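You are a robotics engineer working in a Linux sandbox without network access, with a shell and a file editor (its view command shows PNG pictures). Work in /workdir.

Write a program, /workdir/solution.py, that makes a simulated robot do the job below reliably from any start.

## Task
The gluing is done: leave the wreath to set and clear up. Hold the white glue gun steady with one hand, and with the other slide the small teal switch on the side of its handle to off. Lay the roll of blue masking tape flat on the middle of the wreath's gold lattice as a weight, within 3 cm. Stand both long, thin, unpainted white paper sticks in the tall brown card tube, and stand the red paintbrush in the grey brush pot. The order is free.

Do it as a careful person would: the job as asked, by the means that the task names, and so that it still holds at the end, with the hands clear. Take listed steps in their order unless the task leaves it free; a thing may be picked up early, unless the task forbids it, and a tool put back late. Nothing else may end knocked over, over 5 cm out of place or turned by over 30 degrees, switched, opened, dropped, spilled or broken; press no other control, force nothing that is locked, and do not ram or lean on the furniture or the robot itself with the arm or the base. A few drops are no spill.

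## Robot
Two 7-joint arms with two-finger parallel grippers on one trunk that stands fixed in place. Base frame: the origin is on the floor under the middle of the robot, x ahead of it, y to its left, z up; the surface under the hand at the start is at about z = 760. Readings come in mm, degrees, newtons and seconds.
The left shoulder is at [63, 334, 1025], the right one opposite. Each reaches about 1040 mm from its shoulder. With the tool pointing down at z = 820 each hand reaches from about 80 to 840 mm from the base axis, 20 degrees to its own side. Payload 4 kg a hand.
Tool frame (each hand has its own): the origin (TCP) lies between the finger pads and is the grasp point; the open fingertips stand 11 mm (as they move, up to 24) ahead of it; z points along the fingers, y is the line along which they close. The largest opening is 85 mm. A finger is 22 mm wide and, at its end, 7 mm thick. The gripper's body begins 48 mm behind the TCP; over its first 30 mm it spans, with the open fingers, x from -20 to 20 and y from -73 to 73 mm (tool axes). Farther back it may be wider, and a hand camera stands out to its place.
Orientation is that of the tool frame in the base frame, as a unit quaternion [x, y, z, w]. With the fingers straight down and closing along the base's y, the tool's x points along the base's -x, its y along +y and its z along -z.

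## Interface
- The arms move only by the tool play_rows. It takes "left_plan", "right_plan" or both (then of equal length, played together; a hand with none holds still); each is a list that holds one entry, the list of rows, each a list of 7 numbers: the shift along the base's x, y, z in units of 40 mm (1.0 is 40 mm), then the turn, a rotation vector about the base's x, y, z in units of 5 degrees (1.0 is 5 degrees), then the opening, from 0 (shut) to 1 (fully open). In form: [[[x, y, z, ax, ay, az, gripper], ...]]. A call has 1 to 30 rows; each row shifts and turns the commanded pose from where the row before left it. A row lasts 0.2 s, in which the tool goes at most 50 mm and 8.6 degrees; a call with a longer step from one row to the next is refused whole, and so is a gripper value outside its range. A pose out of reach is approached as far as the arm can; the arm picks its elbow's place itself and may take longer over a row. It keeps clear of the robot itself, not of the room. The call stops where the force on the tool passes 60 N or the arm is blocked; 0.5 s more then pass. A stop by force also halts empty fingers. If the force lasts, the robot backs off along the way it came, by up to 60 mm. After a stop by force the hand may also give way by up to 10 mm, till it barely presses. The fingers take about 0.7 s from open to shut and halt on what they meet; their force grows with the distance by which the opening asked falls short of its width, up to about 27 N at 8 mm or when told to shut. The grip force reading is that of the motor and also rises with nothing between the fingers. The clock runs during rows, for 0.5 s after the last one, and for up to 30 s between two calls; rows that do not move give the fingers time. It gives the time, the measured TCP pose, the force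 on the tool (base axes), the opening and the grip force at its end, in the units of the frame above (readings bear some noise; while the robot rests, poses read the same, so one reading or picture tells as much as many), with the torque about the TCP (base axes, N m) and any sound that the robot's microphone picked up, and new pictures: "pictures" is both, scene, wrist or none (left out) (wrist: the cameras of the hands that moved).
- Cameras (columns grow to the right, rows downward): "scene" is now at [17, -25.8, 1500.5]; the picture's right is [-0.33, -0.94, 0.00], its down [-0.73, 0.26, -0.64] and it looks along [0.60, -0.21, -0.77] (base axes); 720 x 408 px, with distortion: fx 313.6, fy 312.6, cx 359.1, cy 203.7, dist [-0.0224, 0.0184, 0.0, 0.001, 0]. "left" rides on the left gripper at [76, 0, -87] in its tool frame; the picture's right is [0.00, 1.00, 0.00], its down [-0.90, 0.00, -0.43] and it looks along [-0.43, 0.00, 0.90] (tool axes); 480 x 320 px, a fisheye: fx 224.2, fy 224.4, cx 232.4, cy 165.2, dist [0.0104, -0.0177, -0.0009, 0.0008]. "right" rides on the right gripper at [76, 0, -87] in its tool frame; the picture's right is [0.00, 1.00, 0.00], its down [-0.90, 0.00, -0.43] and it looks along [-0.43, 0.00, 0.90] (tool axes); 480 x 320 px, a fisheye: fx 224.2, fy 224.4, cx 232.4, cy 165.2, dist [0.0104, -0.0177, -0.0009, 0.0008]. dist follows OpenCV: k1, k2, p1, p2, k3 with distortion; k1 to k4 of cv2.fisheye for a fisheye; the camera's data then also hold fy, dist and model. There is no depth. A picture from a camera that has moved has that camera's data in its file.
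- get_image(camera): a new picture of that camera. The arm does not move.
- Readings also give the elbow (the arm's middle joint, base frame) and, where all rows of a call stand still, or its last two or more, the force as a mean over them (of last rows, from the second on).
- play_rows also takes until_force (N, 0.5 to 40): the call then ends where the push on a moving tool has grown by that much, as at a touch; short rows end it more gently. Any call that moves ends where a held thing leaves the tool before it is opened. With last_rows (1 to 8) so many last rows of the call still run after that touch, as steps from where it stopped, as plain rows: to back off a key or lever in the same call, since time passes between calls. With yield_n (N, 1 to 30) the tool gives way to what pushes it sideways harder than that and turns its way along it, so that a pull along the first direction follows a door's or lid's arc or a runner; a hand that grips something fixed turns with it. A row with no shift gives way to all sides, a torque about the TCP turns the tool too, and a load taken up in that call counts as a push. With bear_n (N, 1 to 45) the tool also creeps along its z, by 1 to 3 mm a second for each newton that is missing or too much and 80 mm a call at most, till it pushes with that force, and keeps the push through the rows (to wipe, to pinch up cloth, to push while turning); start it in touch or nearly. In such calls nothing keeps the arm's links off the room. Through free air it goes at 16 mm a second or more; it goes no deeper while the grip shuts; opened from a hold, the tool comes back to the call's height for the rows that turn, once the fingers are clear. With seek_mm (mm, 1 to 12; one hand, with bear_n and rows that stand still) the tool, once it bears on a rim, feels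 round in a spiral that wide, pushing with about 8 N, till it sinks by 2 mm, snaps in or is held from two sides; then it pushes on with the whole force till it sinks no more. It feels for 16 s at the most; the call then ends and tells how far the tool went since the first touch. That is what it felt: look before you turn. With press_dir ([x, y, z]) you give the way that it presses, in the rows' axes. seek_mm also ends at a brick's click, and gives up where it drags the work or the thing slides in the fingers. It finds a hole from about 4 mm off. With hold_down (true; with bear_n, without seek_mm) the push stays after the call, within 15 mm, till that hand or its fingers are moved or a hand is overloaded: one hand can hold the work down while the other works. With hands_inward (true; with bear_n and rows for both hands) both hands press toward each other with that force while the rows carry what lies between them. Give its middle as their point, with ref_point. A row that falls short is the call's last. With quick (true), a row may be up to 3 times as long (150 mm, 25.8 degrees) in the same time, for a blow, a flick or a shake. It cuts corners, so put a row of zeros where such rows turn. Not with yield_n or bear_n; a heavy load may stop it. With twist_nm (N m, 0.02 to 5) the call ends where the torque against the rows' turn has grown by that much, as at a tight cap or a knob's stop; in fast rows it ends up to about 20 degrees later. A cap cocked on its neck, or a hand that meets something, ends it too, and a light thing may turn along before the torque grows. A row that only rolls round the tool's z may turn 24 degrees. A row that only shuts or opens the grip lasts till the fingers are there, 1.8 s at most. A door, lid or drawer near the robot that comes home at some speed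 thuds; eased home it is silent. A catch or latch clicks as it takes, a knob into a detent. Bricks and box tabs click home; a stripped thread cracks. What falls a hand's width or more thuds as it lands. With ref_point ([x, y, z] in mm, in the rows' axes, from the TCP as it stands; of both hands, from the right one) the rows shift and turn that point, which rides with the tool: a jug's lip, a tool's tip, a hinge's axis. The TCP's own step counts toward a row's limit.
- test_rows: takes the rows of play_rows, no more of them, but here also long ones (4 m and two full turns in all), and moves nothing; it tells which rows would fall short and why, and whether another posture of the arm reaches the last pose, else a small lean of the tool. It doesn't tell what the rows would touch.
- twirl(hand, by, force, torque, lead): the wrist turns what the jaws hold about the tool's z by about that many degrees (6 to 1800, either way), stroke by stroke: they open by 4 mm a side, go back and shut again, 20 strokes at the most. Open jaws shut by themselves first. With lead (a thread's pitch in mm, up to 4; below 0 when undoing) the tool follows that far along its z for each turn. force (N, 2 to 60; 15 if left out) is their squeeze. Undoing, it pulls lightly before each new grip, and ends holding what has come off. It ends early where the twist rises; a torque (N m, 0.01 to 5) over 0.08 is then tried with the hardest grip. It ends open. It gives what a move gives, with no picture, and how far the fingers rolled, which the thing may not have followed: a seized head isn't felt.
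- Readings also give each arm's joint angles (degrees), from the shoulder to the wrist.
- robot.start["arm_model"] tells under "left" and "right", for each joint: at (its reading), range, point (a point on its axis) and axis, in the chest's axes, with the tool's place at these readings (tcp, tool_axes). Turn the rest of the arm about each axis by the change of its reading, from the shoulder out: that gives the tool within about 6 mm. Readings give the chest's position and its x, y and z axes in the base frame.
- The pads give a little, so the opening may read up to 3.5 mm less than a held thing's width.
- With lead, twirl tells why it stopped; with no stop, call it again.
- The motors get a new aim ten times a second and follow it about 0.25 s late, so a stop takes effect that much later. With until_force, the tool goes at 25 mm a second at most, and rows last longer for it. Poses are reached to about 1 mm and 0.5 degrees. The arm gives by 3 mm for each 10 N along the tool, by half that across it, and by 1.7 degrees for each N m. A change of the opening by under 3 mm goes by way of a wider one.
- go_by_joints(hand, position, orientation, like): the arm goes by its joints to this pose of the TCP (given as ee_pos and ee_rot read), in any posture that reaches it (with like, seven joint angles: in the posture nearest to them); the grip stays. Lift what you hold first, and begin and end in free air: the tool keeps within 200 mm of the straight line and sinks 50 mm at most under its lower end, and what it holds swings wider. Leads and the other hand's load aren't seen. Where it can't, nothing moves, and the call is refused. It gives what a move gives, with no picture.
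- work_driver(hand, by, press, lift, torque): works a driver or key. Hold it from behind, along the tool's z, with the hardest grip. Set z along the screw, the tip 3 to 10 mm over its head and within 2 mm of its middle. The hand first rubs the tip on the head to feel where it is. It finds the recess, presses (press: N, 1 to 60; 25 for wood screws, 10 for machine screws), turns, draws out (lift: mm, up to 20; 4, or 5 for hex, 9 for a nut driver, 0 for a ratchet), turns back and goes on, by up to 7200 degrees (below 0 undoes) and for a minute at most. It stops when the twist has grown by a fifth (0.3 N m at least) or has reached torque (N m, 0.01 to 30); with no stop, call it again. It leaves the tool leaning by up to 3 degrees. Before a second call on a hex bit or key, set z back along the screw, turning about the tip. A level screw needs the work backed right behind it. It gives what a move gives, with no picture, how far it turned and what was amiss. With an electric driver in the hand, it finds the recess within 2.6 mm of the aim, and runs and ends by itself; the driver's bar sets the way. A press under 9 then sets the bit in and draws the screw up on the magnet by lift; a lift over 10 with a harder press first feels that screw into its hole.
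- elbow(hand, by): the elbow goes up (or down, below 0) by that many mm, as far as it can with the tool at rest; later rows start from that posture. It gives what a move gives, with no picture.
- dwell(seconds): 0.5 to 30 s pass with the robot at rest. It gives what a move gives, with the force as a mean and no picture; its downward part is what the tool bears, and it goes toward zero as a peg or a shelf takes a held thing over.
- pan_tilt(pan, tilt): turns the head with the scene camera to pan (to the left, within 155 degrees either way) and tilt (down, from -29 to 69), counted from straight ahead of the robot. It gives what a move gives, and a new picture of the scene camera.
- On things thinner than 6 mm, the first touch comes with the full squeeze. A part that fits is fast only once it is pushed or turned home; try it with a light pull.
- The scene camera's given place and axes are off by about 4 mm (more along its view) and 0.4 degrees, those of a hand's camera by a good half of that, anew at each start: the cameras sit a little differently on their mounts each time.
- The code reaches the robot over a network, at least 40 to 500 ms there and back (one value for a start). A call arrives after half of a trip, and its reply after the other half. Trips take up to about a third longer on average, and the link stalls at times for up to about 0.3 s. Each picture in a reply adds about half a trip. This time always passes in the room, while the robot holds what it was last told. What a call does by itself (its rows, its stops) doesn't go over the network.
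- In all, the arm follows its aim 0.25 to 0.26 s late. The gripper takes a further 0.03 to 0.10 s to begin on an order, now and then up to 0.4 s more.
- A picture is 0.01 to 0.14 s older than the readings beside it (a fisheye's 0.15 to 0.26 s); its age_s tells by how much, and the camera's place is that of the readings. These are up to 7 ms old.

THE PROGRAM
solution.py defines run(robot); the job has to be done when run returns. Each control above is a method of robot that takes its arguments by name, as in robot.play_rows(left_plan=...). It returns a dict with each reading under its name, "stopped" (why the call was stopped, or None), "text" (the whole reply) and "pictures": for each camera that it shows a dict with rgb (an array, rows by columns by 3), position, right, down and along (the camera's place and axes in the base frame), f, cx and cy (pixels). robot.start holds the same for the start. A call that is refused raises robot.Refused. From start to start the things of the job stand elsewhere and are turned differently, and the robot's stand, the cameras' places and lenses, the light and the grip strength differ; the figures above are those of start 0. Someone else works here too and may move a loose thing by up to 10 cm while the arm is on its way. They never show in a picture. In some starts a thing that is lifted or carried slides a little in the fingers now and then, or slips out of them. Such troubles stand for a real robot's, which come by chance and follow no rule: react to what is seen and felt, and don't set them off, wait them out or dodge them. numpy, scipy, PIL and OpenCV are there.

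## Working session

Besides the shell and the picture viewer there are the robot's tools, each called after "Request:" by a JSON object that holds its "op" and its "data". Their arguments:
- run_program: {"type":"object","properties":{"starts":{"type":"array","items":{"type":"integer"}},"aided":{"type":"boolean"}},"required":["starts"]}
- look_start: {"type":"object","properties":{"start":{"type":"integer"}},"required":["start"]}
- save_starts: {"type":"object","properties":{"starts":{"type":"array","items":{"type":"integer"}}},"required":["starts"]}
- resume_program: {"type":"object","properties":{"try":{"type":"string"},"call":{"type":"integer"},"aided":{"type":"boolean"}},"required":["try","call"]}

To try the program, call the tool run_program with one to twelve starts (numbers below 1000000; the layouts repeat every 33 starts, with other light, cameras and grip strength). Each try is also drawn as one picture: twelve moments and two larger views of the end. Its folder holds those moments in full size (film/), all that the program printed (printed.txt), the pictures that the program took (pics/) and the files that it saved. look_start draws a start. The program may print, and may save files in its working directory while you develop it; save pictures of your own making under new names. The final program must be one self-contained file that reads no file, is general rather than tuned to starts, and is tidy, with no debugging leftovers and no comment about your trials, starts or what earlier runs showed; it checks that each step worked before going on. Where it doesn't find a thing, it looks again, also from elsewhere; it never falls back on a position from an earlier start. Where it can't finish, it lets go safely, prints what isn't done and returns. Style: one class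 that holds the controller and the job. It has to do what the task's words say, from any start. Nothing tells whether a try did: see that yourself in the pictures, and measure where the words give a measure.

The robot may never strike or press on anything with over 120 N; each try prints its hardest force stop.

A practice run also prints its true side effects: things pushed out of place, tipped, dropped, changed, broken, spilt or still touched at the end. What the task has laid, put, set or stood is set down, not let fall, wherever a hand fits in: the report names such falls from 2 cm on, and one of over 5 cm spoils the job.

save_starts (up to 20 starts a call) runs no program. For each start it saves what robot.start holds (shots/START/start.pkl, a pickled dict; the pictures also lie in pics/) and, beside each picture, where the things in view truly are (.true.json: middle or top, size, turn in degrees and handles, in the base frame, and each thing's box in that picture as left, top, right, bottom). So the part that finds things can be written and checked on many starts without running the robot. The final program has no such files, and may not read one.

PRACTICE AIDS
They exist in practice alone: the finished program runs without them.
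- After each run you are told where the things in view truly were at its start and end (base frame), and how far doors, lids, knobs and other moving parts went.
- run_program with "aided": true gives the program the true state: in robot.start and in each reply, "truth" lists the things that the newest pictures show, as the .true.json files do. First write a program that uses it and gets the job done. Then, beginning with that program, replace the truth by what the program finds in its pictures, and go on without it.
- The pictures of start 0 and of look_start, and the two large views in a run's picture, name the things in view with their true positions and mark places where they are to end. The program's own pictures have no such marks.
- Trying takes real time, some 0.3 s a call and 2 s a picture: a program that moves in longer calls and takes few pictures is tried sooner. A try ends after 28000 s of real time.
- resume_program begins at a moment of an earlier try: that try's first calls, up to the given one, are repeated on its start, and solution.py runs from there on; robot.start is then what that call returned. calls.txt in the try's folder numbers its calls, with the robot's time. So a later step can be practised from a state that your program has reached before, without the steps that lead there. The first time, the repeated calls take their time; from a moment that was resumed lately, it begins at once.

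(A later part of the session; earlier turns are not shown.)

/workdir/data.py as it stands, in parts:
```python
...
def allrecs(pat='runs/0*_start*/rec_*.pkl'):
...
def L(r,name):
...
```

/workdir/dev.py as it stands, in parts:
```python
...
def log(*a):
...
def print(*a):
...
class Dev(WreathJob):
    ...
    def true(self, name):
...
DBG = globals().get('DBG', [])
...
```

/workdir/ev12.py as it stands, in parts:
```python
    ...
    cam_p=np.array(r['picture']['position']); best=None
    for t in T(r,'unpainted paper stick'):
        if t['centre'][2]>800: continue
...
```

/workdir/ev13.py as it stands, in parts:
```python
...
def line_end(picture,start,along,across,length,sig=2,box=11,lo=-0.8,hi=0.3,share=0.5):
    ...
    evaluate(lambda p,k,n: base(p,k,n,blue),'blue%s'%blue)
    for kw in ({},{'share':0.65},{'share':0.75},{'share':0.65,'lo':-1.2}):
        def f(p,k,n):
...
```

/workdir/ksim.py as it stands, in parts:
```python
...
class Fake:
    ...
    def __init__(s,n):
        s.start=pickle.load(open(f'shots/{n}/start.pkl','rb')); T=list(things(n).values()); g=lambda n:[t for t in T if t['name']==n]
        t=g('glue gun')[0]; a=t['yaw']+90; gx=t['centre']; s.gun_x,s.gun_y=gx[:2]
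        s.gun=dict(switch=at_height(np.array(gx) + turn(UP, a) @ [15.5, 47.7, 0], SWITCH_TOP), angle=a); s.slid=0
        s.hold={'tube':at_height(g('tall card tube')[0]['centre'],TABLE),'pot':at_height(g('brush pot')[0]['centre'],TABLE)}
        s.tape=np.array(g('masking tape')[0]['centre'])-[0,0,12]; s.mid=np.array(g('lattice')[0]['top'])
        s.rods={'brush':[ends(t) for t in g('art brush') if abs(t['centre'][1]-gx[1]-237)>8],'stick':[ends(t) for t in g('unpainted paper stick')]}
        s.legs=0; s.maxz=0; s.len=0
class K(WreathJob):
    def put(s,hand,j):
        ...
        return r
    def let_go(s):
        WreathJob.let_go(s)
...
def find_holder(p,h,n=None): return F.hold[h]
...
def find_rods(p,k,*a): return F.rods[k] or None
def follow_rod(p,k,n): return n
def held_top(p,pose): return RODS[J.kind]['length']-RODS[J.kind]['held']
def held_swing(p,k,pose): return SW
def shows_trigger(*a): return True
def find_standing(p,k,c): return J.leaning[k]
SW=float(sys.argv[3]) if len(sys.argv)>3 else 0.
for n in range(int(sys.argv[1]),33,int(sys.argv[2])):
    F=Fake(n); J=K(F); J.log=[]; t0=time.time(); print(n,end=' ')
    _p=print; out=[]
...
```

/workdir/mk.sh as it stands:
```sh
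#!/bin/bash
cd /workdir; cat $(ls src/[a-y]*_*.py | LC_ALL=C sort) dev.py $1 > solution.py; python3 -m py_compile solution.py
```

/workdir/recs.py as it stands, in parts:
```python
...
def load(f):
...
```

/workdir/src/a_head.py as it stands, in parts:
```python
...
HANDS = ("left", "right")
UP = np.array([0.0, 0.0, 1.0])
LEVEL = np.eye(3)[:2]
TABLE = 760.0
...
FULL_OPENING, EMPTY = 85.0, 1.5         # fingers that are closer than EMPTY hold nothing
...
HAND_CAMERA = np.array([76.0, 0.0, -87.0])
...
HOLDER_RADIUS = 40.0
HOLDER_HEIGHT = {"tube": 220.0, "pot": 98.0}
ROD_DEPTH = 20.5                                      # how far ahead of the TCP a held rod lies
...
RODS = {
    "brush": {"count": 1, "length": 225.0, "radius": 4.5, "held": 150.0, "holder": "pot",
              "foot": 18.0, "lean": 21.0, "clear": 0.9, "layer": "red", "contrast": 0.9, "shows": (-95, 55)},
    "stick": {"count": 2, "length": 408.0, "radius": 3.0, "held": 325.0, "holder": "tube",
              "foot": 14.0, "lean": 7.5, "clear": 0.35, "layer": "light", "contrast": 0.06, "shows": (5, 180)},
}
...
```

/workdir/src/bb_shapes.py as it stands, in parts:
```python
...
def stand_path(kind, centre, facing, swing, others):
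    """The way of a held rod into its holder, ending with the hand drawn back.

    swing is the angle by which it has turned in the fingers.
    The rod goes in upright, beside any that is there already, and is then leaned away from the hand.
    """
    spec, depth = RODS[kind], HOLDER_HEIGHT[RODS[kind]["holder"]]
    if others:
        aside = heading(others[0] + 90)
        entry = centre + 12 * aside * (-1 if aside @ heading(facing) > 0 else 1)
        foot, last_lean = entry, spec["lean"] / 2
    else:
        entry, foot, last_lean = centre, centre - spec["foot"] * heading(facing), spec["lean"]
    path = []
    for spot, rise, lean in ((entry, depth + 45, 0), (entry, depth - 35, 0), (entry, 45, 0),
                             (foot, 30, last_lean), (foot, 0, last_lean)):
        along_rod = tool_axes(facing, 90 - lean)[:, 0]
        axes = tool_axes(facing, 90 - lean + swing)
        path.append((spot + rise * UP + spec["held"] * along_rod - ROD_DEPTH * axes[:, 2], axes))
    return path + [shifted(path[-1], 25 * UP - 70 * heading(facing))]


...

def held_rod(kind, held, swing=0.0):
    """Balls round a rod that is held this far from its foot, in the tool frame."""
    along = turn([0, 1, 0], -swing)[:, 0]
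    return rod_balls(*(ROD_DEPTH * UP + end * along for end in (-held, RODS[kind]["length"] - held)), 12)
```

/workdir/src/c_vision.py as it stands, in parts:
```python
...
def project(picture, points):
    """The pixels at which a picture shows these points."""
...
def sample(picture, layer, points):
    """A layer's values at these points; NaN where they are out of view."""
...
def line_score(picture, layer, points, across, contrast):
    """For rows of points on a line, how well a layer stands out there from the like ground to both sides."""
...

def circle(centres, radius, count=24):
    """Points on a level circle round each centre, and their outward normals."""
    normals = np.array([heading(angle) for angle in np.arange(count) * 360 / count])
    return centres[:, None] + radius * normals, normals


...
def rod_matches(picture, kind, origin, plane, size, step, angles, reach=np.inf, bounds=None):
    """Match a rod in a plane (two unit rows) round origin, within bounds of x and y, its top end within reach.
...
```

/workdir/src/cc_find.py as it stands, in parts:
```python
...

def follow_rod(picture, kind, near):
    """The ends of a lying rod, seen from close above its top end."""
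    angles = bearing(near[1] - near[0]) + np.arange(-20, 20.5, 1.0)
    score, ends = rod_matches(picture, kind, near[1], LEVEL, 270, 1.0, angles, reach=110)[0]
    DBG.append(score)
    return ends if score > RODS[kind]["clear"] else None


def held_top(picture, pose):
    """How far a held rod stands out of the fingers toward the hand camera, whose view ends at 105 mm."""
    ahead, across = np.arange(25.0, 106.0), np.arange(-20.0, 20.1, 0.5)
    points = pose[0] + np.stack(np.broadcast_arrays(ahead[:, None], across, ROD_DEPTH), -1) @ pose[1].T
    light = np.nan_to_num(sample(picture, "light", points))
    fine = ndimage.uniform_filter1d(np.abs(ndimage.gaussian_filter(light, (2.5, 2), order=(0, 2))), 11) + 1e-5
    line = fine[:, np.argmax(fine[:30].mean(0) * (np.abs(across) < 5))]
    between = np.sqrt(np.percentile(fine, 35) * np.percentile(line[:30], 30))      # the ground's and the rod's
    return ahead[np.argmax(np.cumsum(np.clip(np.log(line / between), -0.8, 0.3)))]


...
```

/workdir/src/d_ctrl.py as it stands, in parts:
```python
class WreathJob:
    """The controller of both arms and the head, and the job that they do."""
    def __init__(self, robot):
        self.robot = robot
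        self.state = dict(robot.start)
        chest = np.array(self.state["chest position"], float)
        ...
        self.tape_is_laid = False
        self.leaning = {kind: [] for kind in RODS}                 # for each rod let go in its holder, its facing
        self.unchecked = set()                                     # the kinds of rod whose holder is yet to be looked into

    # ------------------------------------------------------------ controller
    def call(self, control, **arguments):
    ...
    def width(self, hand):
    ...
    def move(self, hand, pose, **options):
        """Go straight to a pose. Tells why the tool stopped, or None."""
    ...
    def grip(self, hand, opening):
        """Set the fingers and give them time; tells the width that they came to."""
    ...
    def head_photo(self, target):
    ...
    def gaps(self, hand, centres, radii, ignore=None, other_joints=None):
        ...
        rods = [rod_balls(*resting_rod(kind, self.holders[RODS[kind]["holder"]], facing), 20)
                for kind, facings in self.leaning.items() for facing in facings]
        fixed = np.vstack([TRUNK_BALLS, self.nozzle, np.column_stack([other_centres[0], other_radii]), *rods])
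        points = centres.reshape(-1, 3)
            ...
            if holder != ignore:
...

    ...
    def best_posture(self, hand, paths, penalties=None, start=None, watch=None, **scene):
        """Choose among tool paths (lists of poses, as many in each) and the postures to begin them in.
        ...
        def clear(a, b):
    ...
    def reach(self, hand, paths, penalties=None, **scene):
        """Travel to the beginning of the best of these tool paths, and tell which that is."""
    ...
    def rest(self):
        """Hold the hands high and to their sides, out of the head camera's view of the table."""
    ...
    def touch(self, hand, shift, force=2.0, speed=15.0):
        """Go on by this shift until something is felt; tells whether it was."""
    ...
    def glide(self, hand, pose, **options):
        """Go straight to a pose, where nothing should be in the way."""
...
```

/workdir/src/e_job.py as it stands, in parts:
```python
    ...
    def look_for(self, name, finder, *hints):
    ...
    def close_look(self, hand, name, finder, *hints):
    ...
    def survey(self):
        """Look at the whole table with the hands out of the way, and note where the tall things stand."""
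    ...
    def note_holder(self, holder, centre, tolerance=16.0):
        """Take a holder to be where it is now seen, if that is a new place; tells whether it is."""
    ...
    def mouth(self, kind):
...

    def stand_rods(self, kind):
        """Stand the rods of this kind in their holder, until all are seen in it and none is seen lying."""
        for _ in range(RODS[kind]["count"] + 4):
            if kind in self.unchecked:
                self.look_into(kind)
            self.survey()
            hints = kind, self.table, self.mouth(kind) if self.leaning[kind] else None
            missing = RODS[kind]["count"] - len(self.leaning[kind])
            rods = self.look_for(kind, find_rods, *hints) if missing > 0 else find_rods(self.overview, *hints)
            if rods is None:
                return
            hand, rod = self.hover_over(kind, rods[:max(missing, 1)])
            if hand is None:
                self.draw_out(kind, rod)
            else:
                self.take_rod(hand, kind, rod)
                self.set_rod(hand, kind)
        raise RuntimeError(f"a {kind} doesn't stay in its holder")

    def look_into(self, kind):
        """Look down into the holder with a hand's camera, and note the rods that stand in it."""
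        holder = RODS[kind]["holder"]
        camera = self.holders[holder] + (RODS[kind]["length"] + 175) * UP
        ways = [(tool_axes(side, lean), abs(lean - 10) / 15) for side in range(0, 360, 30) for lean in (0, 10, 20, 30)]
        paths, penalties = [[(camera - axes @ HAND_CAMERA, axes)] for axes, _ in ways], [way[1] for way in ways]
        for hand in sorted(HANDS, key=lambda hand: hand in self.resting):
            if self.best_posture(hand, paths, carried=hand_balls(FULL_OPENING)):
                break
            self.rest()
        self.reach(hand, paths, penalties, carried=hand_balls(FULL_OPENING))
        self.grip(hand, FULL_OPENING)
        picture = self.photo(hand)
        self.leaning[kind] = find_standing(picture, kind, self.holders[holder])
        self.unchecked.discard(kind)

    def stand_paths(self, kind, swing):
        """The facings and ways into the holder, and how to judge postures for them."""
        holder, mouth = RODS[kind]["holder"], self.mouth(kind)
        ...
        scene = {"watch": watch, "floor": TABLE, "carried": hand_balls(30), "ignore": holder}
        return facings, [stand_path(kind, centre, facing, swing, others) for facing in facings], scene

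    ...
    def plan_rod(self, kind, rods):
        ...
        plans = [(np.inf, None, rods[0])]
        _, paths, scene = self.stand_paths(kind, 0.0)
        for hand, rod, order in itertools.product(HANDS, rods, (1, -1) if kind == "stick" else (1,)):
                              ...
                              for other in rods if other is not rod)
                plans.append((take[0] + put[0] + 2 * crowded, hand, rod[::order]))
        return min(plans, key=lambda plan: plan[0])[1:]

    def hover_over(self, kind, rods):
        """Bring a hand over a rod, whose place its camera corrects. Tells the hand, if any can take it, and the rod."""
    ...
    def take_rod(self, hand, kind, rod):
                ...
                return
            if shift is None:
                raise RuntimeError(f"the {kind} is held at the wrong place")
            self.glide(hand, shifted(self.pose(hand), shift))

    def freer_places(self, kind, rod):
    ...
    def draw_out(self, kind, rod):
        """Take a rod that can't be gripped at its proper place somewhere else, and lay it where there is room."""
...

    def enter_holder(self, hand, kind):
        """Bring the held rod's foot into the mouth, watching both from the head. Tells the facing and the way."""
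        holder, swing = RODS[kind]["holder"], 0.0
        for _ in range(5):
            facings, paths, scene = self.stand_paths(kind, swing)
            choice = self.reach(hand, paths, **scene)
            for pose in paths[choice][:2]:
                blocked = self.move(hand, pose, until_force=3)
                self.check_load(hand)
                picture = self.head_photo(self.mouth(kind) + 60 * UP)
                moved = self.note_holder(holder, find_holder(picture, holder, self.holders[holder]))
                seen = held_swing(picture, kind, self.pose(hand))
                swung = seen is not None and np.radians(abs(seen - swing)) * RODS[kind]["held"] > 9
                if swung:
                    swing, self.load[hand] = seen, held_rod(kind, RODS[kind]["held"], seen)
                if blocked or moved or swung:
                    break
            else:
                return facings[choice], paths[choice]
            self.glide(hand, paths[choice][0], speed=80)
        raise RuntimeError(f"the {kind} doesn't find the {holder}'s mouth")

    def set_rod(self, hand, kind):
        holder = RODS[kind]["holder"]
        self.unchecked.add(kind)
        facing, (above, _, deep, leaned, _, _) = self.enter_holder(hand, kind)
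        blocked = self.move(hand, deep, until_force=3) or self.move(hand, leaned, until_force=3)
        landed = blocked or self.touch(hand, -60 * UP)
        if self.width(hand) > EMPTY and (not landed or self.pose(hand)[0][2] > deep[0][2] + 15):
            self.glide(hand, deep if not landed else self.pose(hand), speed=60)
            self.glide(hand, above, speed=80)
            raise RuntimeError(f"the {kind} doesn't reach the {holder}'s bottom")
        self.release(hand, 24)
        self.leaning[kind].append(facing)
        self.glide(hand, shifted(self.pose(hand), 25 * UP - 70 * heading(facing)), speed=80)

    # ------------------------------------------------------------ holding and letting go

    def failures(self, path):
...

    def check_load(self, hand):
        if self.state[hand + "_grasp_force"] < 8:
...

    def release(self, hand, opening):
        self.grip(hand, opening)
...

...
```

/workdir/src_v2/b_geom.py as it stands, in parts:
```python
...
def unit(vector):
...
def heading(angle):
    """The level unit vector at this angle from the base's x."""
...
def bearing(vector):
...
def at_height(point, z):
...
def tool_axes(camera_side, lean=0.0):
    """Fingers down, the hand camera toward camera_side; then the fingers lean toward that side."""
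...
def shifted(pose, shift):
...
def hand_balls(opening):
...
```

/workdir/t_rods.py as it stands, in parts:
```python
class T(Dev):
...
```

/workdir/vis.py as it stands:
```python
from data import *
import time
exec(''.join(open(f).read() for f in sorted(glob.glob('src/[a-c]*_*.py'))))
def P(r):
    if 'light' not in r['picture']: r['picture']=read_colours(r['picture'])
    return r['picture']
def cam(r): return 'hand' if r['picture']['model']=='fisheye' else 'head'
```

```bash
cd /workdir && cat > ev14.py <<'E'
from vis import *
R=allrecs('runs/0*_start*/rec_*into*.pkl')+allrecs('runs/0*_start*/rec_*find_standing*.pkl')
def prof(picture,kind,mouth,parts,gap,contrast):
    spec=RODS[kind]
    facings=np.arange(0,360,3.0); offs=np.arange(-16,16.1,2)
    al=np.array([heading(a) for a in facings]); sd=np.cross(UP,al)
    out=[]
    for a,b in parts:
        s=np.linspace(a,b,16)
        pts=mouth+s[None,None,:,None]*al[:,None,None]+offs[None,:,None,None]*sd[:,None,None]
        ac=np.repeat(sd,len(offs),0)[:,None]*gap
        out.append(line_score(picture,spec['layer'],pts.reshape(-1,16,3),ac,contrast).reshape(len(facings),-1))
    return facings,np.array(out)
for kind,parts,gap,con in (('stick',((0,26),(50,100)),11,0.15),('stick',((0,26),(50,100)),9,0.1),('brush',((-10,15),(20,48)),11,0.7)):
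  print(kind,parts,gap,con)
  for r in R:
    if kind not in r['what']: continue
    h='tall card tube' if kind=='stick' else 'brush pot'
    c=np.array(L(r,h)[0]['centre']); 
    res=[]
    for d in ((0,0),(5,-4),(-4,5)):
        m=at_height(c[:2]+d,TABLE+HOLDER_HEIGHT[RODS[kind]['holder']])
        f,o=prof(P(r),kind,m,parts,gap,con); s=o.min(0).max(1); b=np.argmax(s); far=np.abs((f-f[b]+180)%360-180)>50
        res.append('%d %.2f far %.2f'%(f[b],s[b],s[far].max()))
    tr=[int(bearing(np.array(t['centre'])-c)%360) for t in T(r,'unpainted paper stick' if kind=='stick' else 'art brush') if t['centre'][2]>830]
    print(r['file'][5:24],res,tr)
E
python3 ev14.py
```

```text
stick ((0, 26), (50, 100)) 11 0.15
012_start50/rec_015 ['249 1.00 far 0.29', '249 1.00 far 0.35', '249 1.00 far 0.27'] [250]
012_start50/rec_021 ['249 1.00 far 0.22', '249 1.00 far 0.26', '249 1.00 far 0.19'] [243, 254]
012_start53/rec_013 ['45 0.96 far 0.16', '45 0.98 far 0.15', '45 0.97 far 0.16'] [47]
012_start53/rec_019 ['42 0.97 far 0.13', '42 0.97 far 0.17', '42 0.97 far 0.11'] [56, 46]
012_start54/rec_013 ['69 0.54 far 0.54', '81 0.61 far 0.46', '30 0.54 far 0.53'] [33]
012_start54/rec_019 ['36 0.60 far 0.36', '33 0.53 far 0.44', '21 0.66 far 0.43'] [21, 35]
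012_start56/rec_013 ['255 1.00 far 0.11', '255 1.00 far 0.13', '252 1.00 far 0.17'] [264]
012_start56/rec_037 ['249 1.00 far 0.33', '243 1.00 far 0.26', '249 1.00 far 0.36'] [271, 260]
stick ((0, 26), (50, 100)) 9 0.1
012_start50/rec_015 ['249 1.00 far 0.30', '249 1.00 far 0.37', '249 1.00 far 0.26'] [250]
012_start50/rec_021 ['252 1.00 far 0.20', '252 1.00 far 0.26', '252 1.00 far 0.18'] [243, 254]
012_start53/rec_013 ['45 1.00 far 0.14', '45 1.00 far 0.14', '45 0.99 far 0.11'] [47]
012_start53/rec_019 ['42 0.97 far 0.15', '42 0.96 far 0.14', '42 0.98 far 0.13'] [56, 46]
012_start54/rec_013 ['18 0.66 far 0.46', '81 0.71 far 0.60', '27 0.68 far 0.49'] [33]
012_start54/rec_019 ['36 0.67 far 0.49', '87 0.68 far 0.63', '24 0.60 far 0.41'] [21, 35]
012_start56/rec_013 ['252 1.00 far 0.18', '252 1.00 far 0.17', '252 1.00 far 0.20'] [264]
012_start56/rec_037 ['249 1.00 far 0.29', '249 1.00 far 0.23', '252 1.00 far 0.32'] [271, 260]
brush ((-10, 15), (20, 48)) 11 0.7
012_start50/rec_006 ['123 1.00 far 0.36', '126 1.00 far 0.16', '123 1.00 far 0.58'] [123]
012_start53/rec_006 ['270 0.97 far 0.10', '273 1.00 far 0.19', '270 0.92 far 0.05'] [279]
012_start54/rec_006 ['96 1.00 far 0.41', '96 1.00 far 0.27', '96 1.00 far 0.60'] [109]
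012_start56/rec_006 ['96 1.00 far 0.25', '96 1.00 far 0.10', '96 1.00 far 0.43'] [99]
```

```bash
cd /workdir && cat > /tmp/m.py <<'E'
import sys; sys.path.insert(0,'/workdir')
from vis import *
from mont import mont
R=allrecs('runs/012_start*/rec_*into*.pkl')
rows=[]
for r in R:
    kind='stick' if 'stick' in r['what'] else 'brush'; hh=RODS[kind]['holder']
    c=np.array(L(r,'tall card tube' if kind=='stick' else 'brush pot')[0]['centre']); 
    DBG.clear(); e=find_holder(P(r),hh,c+[5,-5,0]); print(r['file'][5:24],kind,None if e is None else (e-c)[:2].round(1),np.round(DBG,2))
    if e is None: e=at_height(c,TABLE)
    m=e+HOLDER_HEIGHT[hh]*UP
    rr=np.arange(0,60,1.0); al=np.array([heading(a) for a in np.arange(0,360,1.0)])
    pts=m+rr[:,None,None]*al
    u,v=project(r['picture'],pts); col=cv2.remap(bgr(r),u.astype(np.float32),v.astype(np.float32),1)
    g=lambda x: cv2.cvtColor(np.uint8(np.clip(np.nan_to_num(x),0,1)*255),8)
    ch=sample(P(r),'colour',pts)
    rows.append(np.hstack([col,g(sample(P(r),'tan' if kind=='stick' else 'red',pts)),g(ch/1.0)]))
cv2.imwrite('v/polar.png',np.vstack(rows))
E
python3 /tmp/m.py
```

```text
012_start50/rec_006 brush [ 1.4 -0.3] [0.75]
012_start50/rec_015 stick [-2.  -1.9] [0.72]
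012_start50/rec_021 stick [-3.  -0.6] [0.7]
012_start53/rec_006 brush [ 0.1 -1.9] [0.84]
012_start53/rec_013 stick [0.4 1. ] [0.71]
012_start53/rec_019 stick [-0.7 -0.6] [0.69]
012_start54/rec_006 brush [ 1.4 -2.1] [0.8]
012_start54/rec_013 stick [3.5 0.7] [0.72]
012_start54/rec_019 stick [3.2 0.5] [0.69]
012_start56/rec_006 brush [-0.1  1.5] [0.81]
012_start56/rec_013 stick [0.1 1.8] [0.72]
012_start56/rec_037 stick [0.6 1. ] [0.69]
```

View /workdir/v/polar.png

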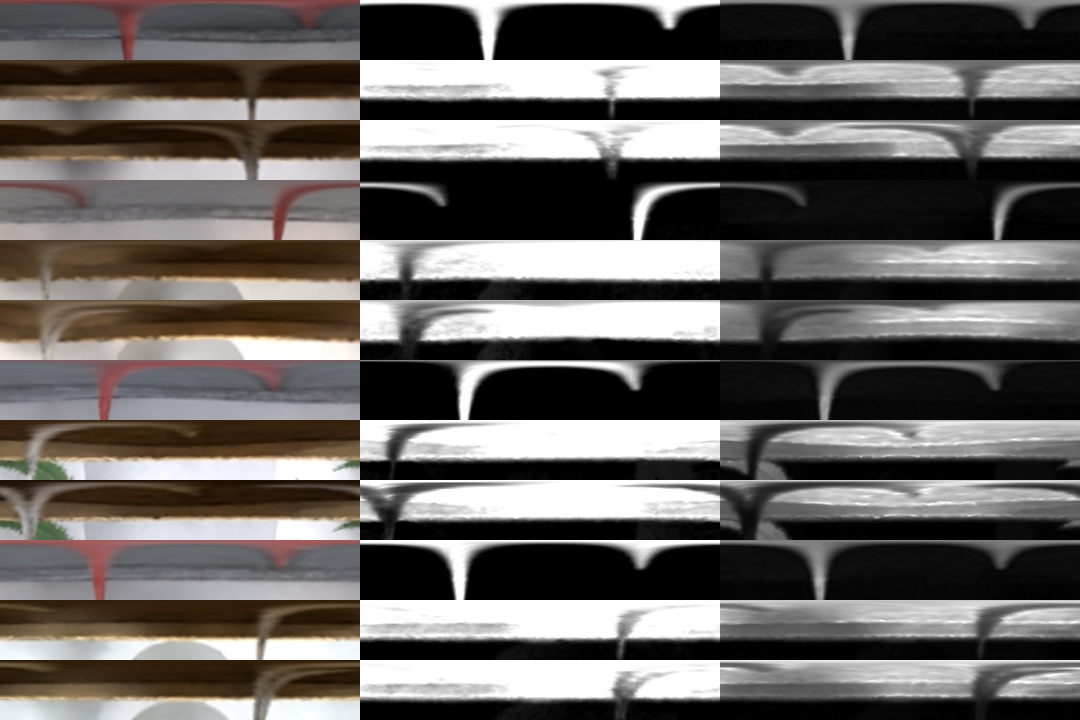

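```bash
cd /workdir && cat > ev14.py <<'E'
from vis import *
R=allrecs('runs/0*_start*/rec_*into*.pkl')+allrecs('runs/0*_start*/rec_*find_standing*.pkl')
def prof(picture,kind,mouth,radii):
    ring=np.mean([np.nan_to_num(sample(picture,'colour',circle(mouth[None],r,360)[0][0])) for r in radii],0)
    ground=ndimage.median_filter(ring,91,mode='wrap')
    return (ring-ground)/0.4 if kind=='brush' else 1-ring/ground
for radii in ((27,30,33),(29,31,33),(24,27,30)):
  print(radii)
  for r in R:
    kind='stick' if 'stick' in r['what'] else 'brush'; hh=RODS[kind]['holder']
    c=np.array(L(r,'tall card tube' if kind=='stick' else 'brush pot')[0]['centre']); 
    e=find_holder(P(r),hh,c+[5,-5,0])
    s=prof(P(r),kind,e+HOLDER_HEIGHT[hh]*UP,radii); b=np.argmax(s); far=np.abs((np.arange(360)-b+180)%360-180)>35
    tr=[int(bearing(np.array(t['centre'])-c)%360) for t in T(r,'unpainted paper stick' if kind=='stick' else 'art brush') if t['centre'][2]>830]
    print(r['file'][5:24],kind,b,'%.2f far %.2f'%(s[b],s[far].max()),'w',(s>s[b]/2).sum(),'area %.1f'%(s[~far].sum()/s[b]),tr)
E
python3 ev14.py
```

```text
(27, 30, 33)
012_start50/rec_006 brush 128 1.46 far 0.27 w 13 area 13.2 [123]
012_start50/rec_015 stick 250 0.57 far 0.09 w 15 area 13.6 [250]
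012_start50/rec_021 stick 254 0.60 far 0.04 w 27 area 25.2 [243, 254]
012_start53/rec_006 brush 281 1.45 far 0.03 w 12 area 11.7 [279]
012_start53/rec_013 stick 46 0.71 far 0.03 w 14 area 15.8 [47]
012_start53/rec_019 stick 47 0.73 far 0.05 w 24 area 22.6 [56, 46]
012_start54/rec_006 brush 107 1.32 far 0.32 w 13 area 12.9 [109]
012_start54/rec_013 stick 34 0.80 far 0.03 w 14 area 14.8 [33]
012_start54/rec_019 stick 32 0.79 far 0.03 w 26 area 26.1 [21, 35]
012_start56/rec_006 brush 99 1.36 far 0.17 w 13 area 13.5 [99]
012_start56/rec_013 stick 263 0.60 far 0.06 w 15 area 9.9 [264]
012_start56/rec_037 stick 259 0.66 far 0.05 w 25 area 18.9 [271, 260]
(29, 31, 33)
012_start50/rec_006 brush 128 1.47 far 0.09 w 13 area 12.7 [123]
012_start50/rec_015 stick 250 0.58 far 0.11 w 15 area 13.3 [250]
012_start50/rec_021 stick 243 0.61 far 0.05 w 26 area 24.6 [243, 254]
012_start53/rec_006 brush 280 1.48 far 0.02 w 12 area 11.4 [279]
012_start53/rec_013 stick 46 0.73 far 0.04 w 14 area 15.4 [47]
012_start53/rec_019 stick 47 0.74 far 0.07 w 23 area 20.9 [56, 46]
012_start54/rec_006 brush 107 1.33 far 0.19 w 13 area 12.5 [109]
012_start54/rec_013 stick 34 0.80 far 0.03 w 14 area 14.6 [33]
012_start54/rec_019 stick 31 0.81 far 0.04 w 25 area 25.0 [21, 35]
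012_start56/rec_006 brush 99 1.38 far 0.04 w 13 area 13.1 [99]
012_start56/rec_013 stick 263 0.60 far 0.05 w 15 area 9.2 [264]
012_start56/rec_037 stick 258 0.67 far 0.05 w 25 area 18.2 [271, 260]
(24, 27, 30)
012_start50/rec_006 brush 128 1.42 far 0.58 w 15 area 14.7 [123]
012_start50/rec_015 stick 251 0.54 far 0.13 w 16 area 14.9 [250]
012_start50/rec_021 stick 254 0.58 far 0.12 w 29 area 25.6 [243, 254]
012_start53/rec_006 brush 282 1.36 far 0.17 w 12 area 12.5 [279]
012_start53/rec_013 stick 47 0.64 far 0.03 w 14 area 16.0 [47]
012_start53/rec_019 stick 48 0.67 far 0.03 w 26 area 25.2 [56, 46]
012_start54/rec_006 brush 107 1.30 far 0.58 w 15 area 14.2 [109]
012_start54/rec_013 stick 34 0.77 far 0.04 w 16 area 15.4 [33]
012_start54/rec_019 stick 21 0.73 far 0.04 w 29 area 28.5 [21, 35]
012_start56/rec_006 brush 99 1.30 far 0.39 w 14 area 14.7 [99]
012_start56/rec_013 stick 263 0.60 far 0.05 w 18 area 13.3 [264]
012_start56/rec_037 stick 259 0.62 far 0.07 w 27 area 22.3 [271, 260]
```

```bash
cd /workdir && sed -i "s/for kw in ({},{'share':0.65},{'share':0.75},{'share':0.65,'lo':-1.2}):/for kw in ({},):/" ev13.py && time python3 ev13.py; python3 -c "
import json
for t in json.load(open('shots/0/pics/000_scene.true.json'))['things']: print(t['name'],t['centre'],t['size'])" | sort | uniq | head -60
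```

```text
blue1 84 along [-40. -25.  -0.   4.   7.  31.  62.] lat [ 2.2  4.5 32.9] ang [ 1.1  2.1 17.1] q [0.44 0.48 0.57]
   {} 84 along [-46. -12.  -0.   2.   3.   6.  64.] lat [ 2.2  4.9 31.4] ang [ 1.1  2.1 17.1] q [0.44 0.48 0.57]
         [('0_37/028', -30), ('0_40/031', -28), ('0_41/030', 31), ('2_50/009', 64), ('2_56/009', -45)]
blue0.4 84 along [-26.  -6.   1.   4.   8.  32.  62.] lat [ 1.9  3.3 33.9] ang [ 0.9  2.1 16.1] q [0.45 0.49 0.58]
   {} 84 along [-30.  -9.   0.   2.   4.   6.  64.] lat [ 1.9  3.4 31.7] ang [ 0.9  2.1 16.1] q [0.45 0.49 0.58]
         [('0_37/028', -30), ('0_40/031', -28), ('2_50/009', 64), ('9_39/029', -18)]
blue0 84 along [-26.  -6.   1.   4.   8.  32.  62.] lat [ 1.9  3.3 33.9] ang [ 0.9  2.1 16.1] q [0.45 0.49 0.58]
   {} 84 along [-30.  -9.   0.   2.   4.   6.  64.] lat [ 1.9  3.4 31.7] ang [ 0.9  2.1 16.1] q [0.45 0.49 0.58]
         [('0_37/028', -30), ('0_40/031', -28), ('2_50/009', 64), ('9_39/029', -18)]
glue gun [628.0, 236.0, 779.0] [173.0, 32.0, 174.0]
masking tape [759.0, -330.0, 772.0] [112.0, 112.0, 25.0]
real	2m0.809s
user	2m13.387s
sys	0m5.399s
Traceback (most recent call last):
  File "<string>", line 3, in <module>
    for t in json.load(open('shots/0/pics/000_scene.true.json'))['things']: print(t['name'],t['centre'],t['size'])
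                                                                                            ~^^^^^^^^^^
KeyError: 'centre'
```

View /workdir/runs/012_start56/film.png

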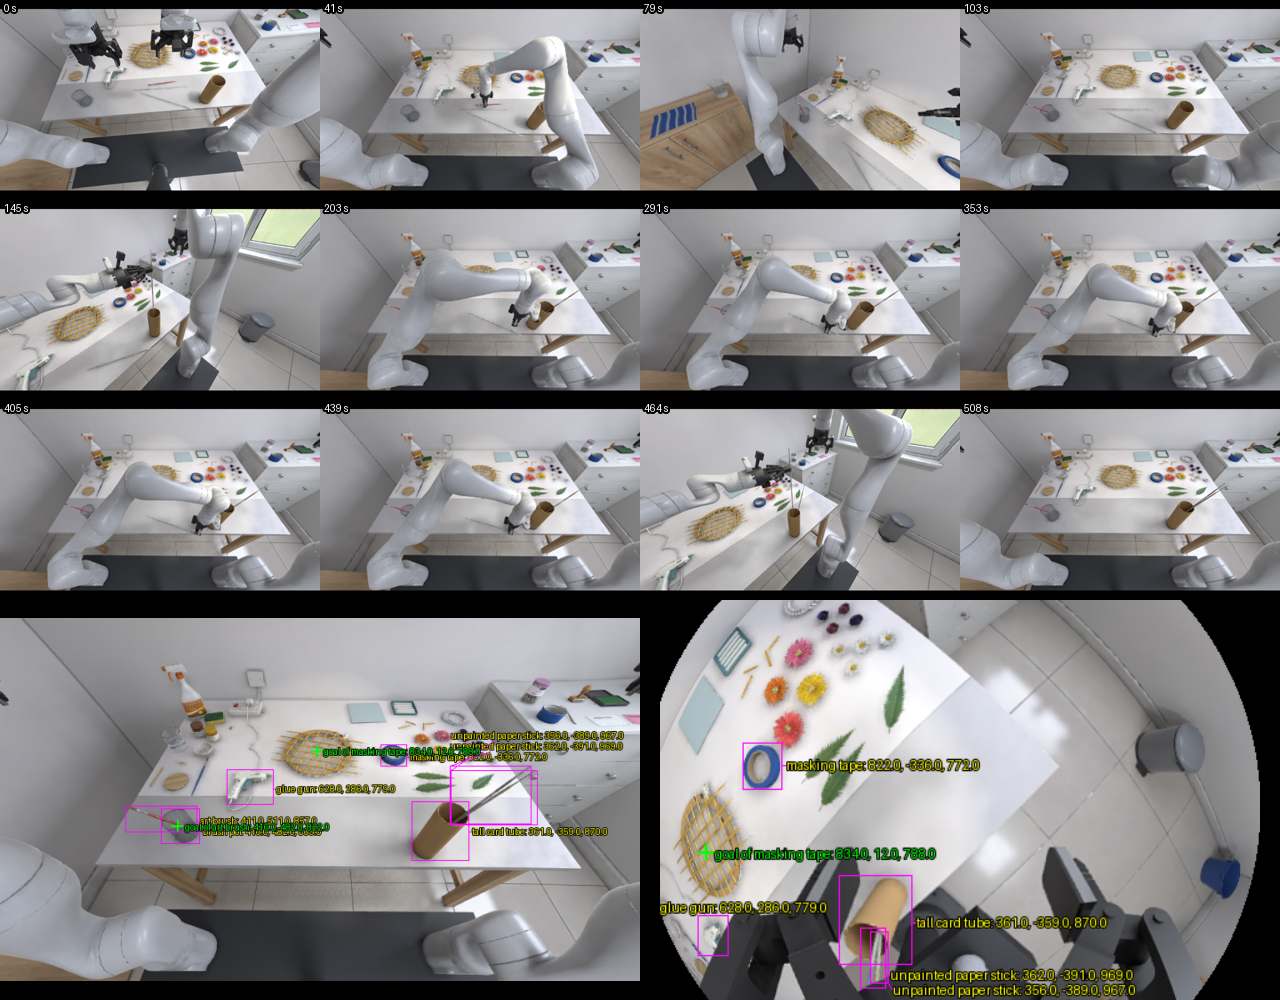

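```bash
cd /workdir && cp -r src src_v3 && python3 - <<'E'
import re
def sub(f,a,b):
    s=open(f).read(); assert s.count(a)==1,(f,a[:50],s.count(a)); open(f,'w').write(s.replace(a,b))
def between(f,a,b,new):
    s=open(f).read(); i=s.index(a); j=s.index(b,i); open(f,'w').write(s[:i]+new+s[j:])

sub('src/a_head.py',', "shows": (-95, 55)','')
sub('src/a_head.py',', "shows": (5, 180)','')

sub('src/c_vision.py','def circle(centres','''def line_end(picture, start, along, across, length):
    """How far a fine line that passes through start runs on from there, up to this length."""
    ahead, aside = np.arange(length + 1.0), np.arange(-20.0, 20.1, 0.5)
    light = np.nan_to_num(sample(picture, "light", start + ahead[:, None, None] * along + aside[:, None] * across))
    fine = ndimage.uniform_filter1d(np.abs(ndimage.gaussian_filter(light, (2.5, 2), order=(0, 2))), 11) + 1e-5
    line = fine[:, np.argmax(fine[:30].mean(0) * (np.abs(aside) < 5))]
    between = np.sqrt(np.percentile(fine, 35) * np.percentile(line[:30], 30))      # the ground's and the line's
    return ahead[np.argmax(np.cumsum(np.clip(np.log(line / between), -0.8, 0.3)))]


def circle(centres''')

between('src/cc_find.py','def follow_rod','def held_swing','''def follow_rod(picture, kind, near):
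    """The ends of a lying rod, seen from close above its top end."""
    picture = {**picture, "colour": 0.4 * picture["colour"]}       # from so close, a stick shows coloured print
    angles = bearing(near[1] - near[0]) + np.arange(-20, 20.5, 1.0)
    score, ends = rod_matches(picture, kind, near[1], LEVEL, 270, 1.0, angles, reach=110)[0]
    if kind == "stick":
        along = unit(ends[1] - ends[0])
        ends = ends + (line_end(picture, ends[1] - 120 * along, along, np.cross(UP, along), 180) - 120) * along
    DBG.append(score)
    return ends if score > RODS[kind]["clear"] else None


def held_top(picture, pose):
    """How far a held rod stands out of the fingers toward the hand camera, whose view ends at 105 mm."""
    return 25 + line_end(picture, pose[0] + pose[1] @ [25, 0, ROD_DEPTH], *pose[1].T[:2], 80)


''')
between('src/cc_find.py','def find_standing','DBG=[]','''def find_standing(picture, kind, near):
    """The direction in which each rod leans in its holder, seen from above, where it covers a part of the wall."""
    holder = RODS[kind]["holder"]
    centre = find_holder(picture, holder, near)
    if centre is None:
        return None
    mouth = centre[None] + HOLDER_HEIGHT[holder] * UP
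    wall = np.nan_to_num([sample(picture, "colour", circle(mouth, radius, 360)[0][0]) for radius in (29, 31, 33)])
    wall, bare = wall.mean(0), ndimage.median_filter(wall.mean(0), 91, mode="wrap")
    change = (wall - bare) / 0.8 if kind == "brush" else 1 - wall / (bare + 1e-3)
    angles = np.roll(np.arange(360), -np.argmin(change))
    covered = np.unwrap(angles, period=360)[change[angles] > max(0.22, change.max() / 2)]
    count = min(RODS[kind]["count"], np.searchsorted([6, 19], len(covered)))       # a rod covers about 13 degrees
    DBG.extend([change.max(), len(covered)])
    return [np.median(part) for part in np.array_split(covered, count)] if count else []
''')

between('src/bb_shapes.py','    return path + [shifted(path[-1], 25','def held_rod','''    return path + way_out(kind, path[-1])


def way_out(kind, pose):
    """The way of the empty hand from a holder: back, then up over whatever stands in it."""
    back = shifted(pose, 25 * UP - 70 * heading(bearing(pose[1][:, 2])))
    over = resting_rod(kind, TABLE * UP, 0)[1][2] + 60
    return [back, shifted(back, max(0, over - back[0][2]) * UP)]


def resting_rod(kind, centre, facing):
    """Both ends of the part of a rod that stands out of its holder, leaning toward facing."""
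    spec = RODS[kind]
    foot = centre - (spec["foot"] + 6) * heading(facing)
    rim = centre + (HOLDER_RADIUS - 6) * heading(facing) + HOLDER_HEIGHT[spec["holder"]] * UP
    return rim, foot + spec["length"] * unit(rim - foot)


''')

sub('src/d_ctrl.py','''        self.leaning = {kind: [] for kind in RODS}                 # for each rod let go in its holder, its facing
        self.unchecked = set()                                     # the kinds of rod whose holder is yet to be looked into
''','''        self.leaning = {kind: [] for kind in RODS}                 # for each rod seen in its holder, its facing
        self.unchecked = set()                                     # kinds of rod let go since, which may lean any way
''')
sub('src/d_ctrl.py','''                for kind, facings in self.leaning.items() for facing in facings]''',
'''                for kind, facings in self.leaning.items()
                for facing in (range(0, 360, 30) if kind in self.unchecked else facings)]''')

between('src/e_job.py','    def stand_rods','    def stand_paths','''    def stand_rods(self, kind):
        """Stand the rods of this kind in their holder, until all are seen in it and none is seen lying."""
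        count = RODS[kind]["count"]
        for _ in range(count + 4):
            self.survey()
            hints = kind, self.table, self.mouth(kind) if self.leaning[kind] or kind in self.unchecked else None
            rods = find_rods(self.overview, *hints) or []
            if kind in self.unchecked or len(rods) + len(self.leaning[kind]) < count:
                self.look_into(kind)
            missing = count - len(self.leaning[kind])
            if not rods and not missing:
                return
            hand, rod = self.hover_over(kind, (rods or self.look_for(kind, find_rods, *hints))[:max(missing, 1)])
            if hand is None:
                self.draw_out(kind, rod)
            else:
                self.take_rod(hand, kind, rod)
                self.set_rod(hand, kind)
        raise RuntimeError(f"a {kind} doesn't stay in its holder")

    def look_into(self, kind):
        """Look down into the holder with a hand's camera, and note the rods that stand in it."""
        holder = RODS[kind]["holder"]
        camera = self.holders[holder] + (RODS[kind]["length"] + 175) * UP
        ways = [(side, lean) for side in range(0, 360, 30) for lean in (0, 10, 20, 30)]
        paths = [[(camera - tool_axes(*way) @ HAND_CAMERA, tool_axes(*way))] for way in ways]
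        penalties = [abs(lean - 10) / 15 for _, lean in ways]
        plans = [(self.best_posture(hand, paths, penalties, carried=hand_balls(FULL_OPENING)), hand) for hand in HANDS]
        _, hand = min((choice[0] if choice else np.inf, hand) for choice, hand in plans)
        self.grip(hand, FULL_OPENING)
        self.reach(hand, paths, penalties)
        self.leaning[kind] = self.close_look(hand, holder, find_standing, kind, self.holders[holder])
        self.unchecked.discard(kind)
        self.rest()

''')
sub('src/e_job.py','''                plans.append((take[0] + put[0] + 2 * crowded, hand, rod[::order]))''',
'''                overhangs = rod[::order][1, 0] < self.table[0, 0] + 25
                plans.append((take[0] + put[0] + 2 * crowded + 3 * overhangs, hand, rod[::order]))''')
sub('src/e_job.py','''            if shift is None:
                raise RuntimeError(f"the {kind} is held''','''            if shift is None:
                if kind == "stick":                                # its other end may be easier to see
                    self.failed_grips.append(self.taken_at[hand][0])
                raise RuntimeError(f"the {kind} is held''')
between('src/e_job.py','    def enter_holder','    # ------------------------------------------------------------ holding','''    def enter_holder(self, hand, kind):
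        """Bring the held rod's foot into the mouth, watching both from the head. Tells the way that is taken."""
        holder, swing = RODS[kind]["holder"], 0.0
        for _ in range(5):
            paths, scene = self.stand_paths(kind, swing)
            path = paths[self.reach(hand, paths, **scene)]
            for pose in path[:2]:
                blocked = self.move(hand, pose, until_force=3)
                picture = self.head_photo(self.mouth(kind) + 60 * UP)
                if not self.holds(hand):
                    return path
                moved = self.note_holder(holder, find_holder(picture, holder, self.holders[holder]))
                seen = held_swing(picture, kind, self.pose(hand))
                swung = seen is not None and np.radians(abs(seen - swing)) * RODS[kind]["held"] > 9
                if swung:
                    swing, self.load[hand] = seen, held_rod(kind, RODS[kind]["held"], seen)
                if blocked or moved or swung:
                    break
            else:
                return path
            self.glide(hand, path[0], speed=80)
        raise RuntimeError(f"the {kind} doesn't find the {holder}'s mouth")

    def set_rod(self, hand, kind):
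        """Lower the held rod until its foot lands, and let it go. One that slips out here may have fallen in."""
        above, _, deep, leaned = self.enter_holder(hand, kind)[:4]
        stopped = (not self.holds(hand) or self.move(hand, deep, until_force=3)
                   or self.move(hand, leaned, until_force=3) or self.touch(hand, -60 * UP))
        if self.holds(hand) and (not stopped or self.pose(hand)[0][2] > deep[0][2] + 15):
            self.glide(hand, self.pose(hand) if stopped else deep, speed=60)
            self.glide(hand, above, speed=80)
            raise RuntimeError(f"the {kind} doesn't reach the {RODS[kind]['holder']}'s bottom")
        self.release(hand, 24)
        self.unchecked.add(kind)
        for pose in way_out(kind, self.pose(hand)):
            self.glide(hand, pose, speed=80)

''')
sub('src/e_job.py','''        """The facings and ways into the holder, and how to judge postures for them."""''','''        """The ways into the holder, and how to judge postures for them."""''')
sub('src/e_job.py','return facings, [stand_path','return [stand_path')
sub('src/e_job.py','_, paths, scene = self.stand_paths(kind, 0.0)','paths, scene = self.stand_paths(kind, 0.0)')
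between('src/e_job.py','    def check_load','    def release','''    def holds(self, hand):
        if self.state[hand + "_grasp_force"] < 8:                  # the fingers may be on their way
            self.call("dwell", seconds=0.5)
        return self.width(hand) > EMPTY

    def check_load(self, hand):
        if not self.holds(hand):
            raise RuntimeError(f"the {hand} hand has lost what it held")

''')
sub('ksim.py',"def find_standing(p,k,c): return J.leaning[k]","def find_standing(p,k,c): return J.real[k]")
sub('ksim.py',"    def let_go(s):","""    def enter_holder(s,hand,kind):
        p=WreathJob.enter_holder(s,hand,kind); s.real[kind]=s.real[kind]+[bearing(p[0][1][:,2])]; return p
    def let_go(s):""")
sub('ksim.py',"J=K(F); J.log=[];","J=K(F); J.log=[]; J.real={'brush':[],'stick':[]};")
E
grep -n "J=K\|exec" ksim2.py | cut -c1-200; (python3 ksim.py 0 2 > o1.txt 2>&1 & python3 ksim.py 1 2 > o2.txt 2>&1; wait); cat o1.txt o2.txt
```

```text
3:exec(''.join(open(f).read() for f in sorted(glob.glob('src/[a-y]*_*.py'))))
83:    J=K2(F); J.log=[]; t0=time.time()
0 58 2927 1384 6s r r r | All done.
2 55 2833 1447 5s l r r | All done.
4 64 2988 1384 6s r r r | All done.
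6 64 3208 1372 6s r l l | All done.
8 64 3128 1350 5s l r r | All done.
10 54 3010 1381 6s l l l | All done.
12 59 2747 1383 6s r r r | All done.
14 58 2760 1428 6s l r r | All done.
16 56 2615 1392 5s r r r | All done.
18 58 3123 1355 5s l l l | All done.
20 64 3126 1438 5s r r r | All done.
22 59 2691 1440 6s l r r | All done.
24 56 2624 1371 6s r r r | All done.
26 60 2825 1424 7s l r r | All done.
28 58 2984 1413 6s l l l | All done.
30 55 2577 1442 6s r r r | All done.
32 61 3054 1413 6s r r r | All done.
1 56 2863 1392 5s r l l | All done.
3 61 2861 1379 6s r r r 5/0.3s | All done.
5 64 3100 1351 6s r l l | All done.
7 62 2878 1350 6s l r r | All done.
9 58 2866 1415 6s r r r | All done.
11 64 2913 1349 6s r r r 5/0.1s | All done.
13 57 3104 1436 6s l l l | All done.
15 61 2888 1395 5s r r r | All done.
17 60 3062 1350 7s r l l | All done.
19 62 2890 1350 6s l r r | All done.
21 54 2688 1417 5s r r r | All done.
23 66 3273 1352 6s r l l | All done.
25 68 2871 1356 7s l r r | All done.
27 63 3099 1437 6s r r r | All done.
29 59 3018 1456 7s r l l | All done.
31 64 2830 1474 6s l l l | All done.
```

```bash
cd /workdir && sed -i "s/J=K2(F); J.log=\[\];/J=K2(F); J.log=[]; J.real={'brush':[],'stick':[]};/" ksim2.py && ./mk.sh && tail -5 solution.py
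```

```text
    globals()[name] = g
DBG = globals().get('DBG', [])
for _n in 'find_table find_holder find_wreath find_tape follow_tape find_gun shows_trigger find_dot find_rods follow_rod held_top held_swing find_standing'.split(): _wrap(_n)
def run(robot):
    Dev(robot).run()
```

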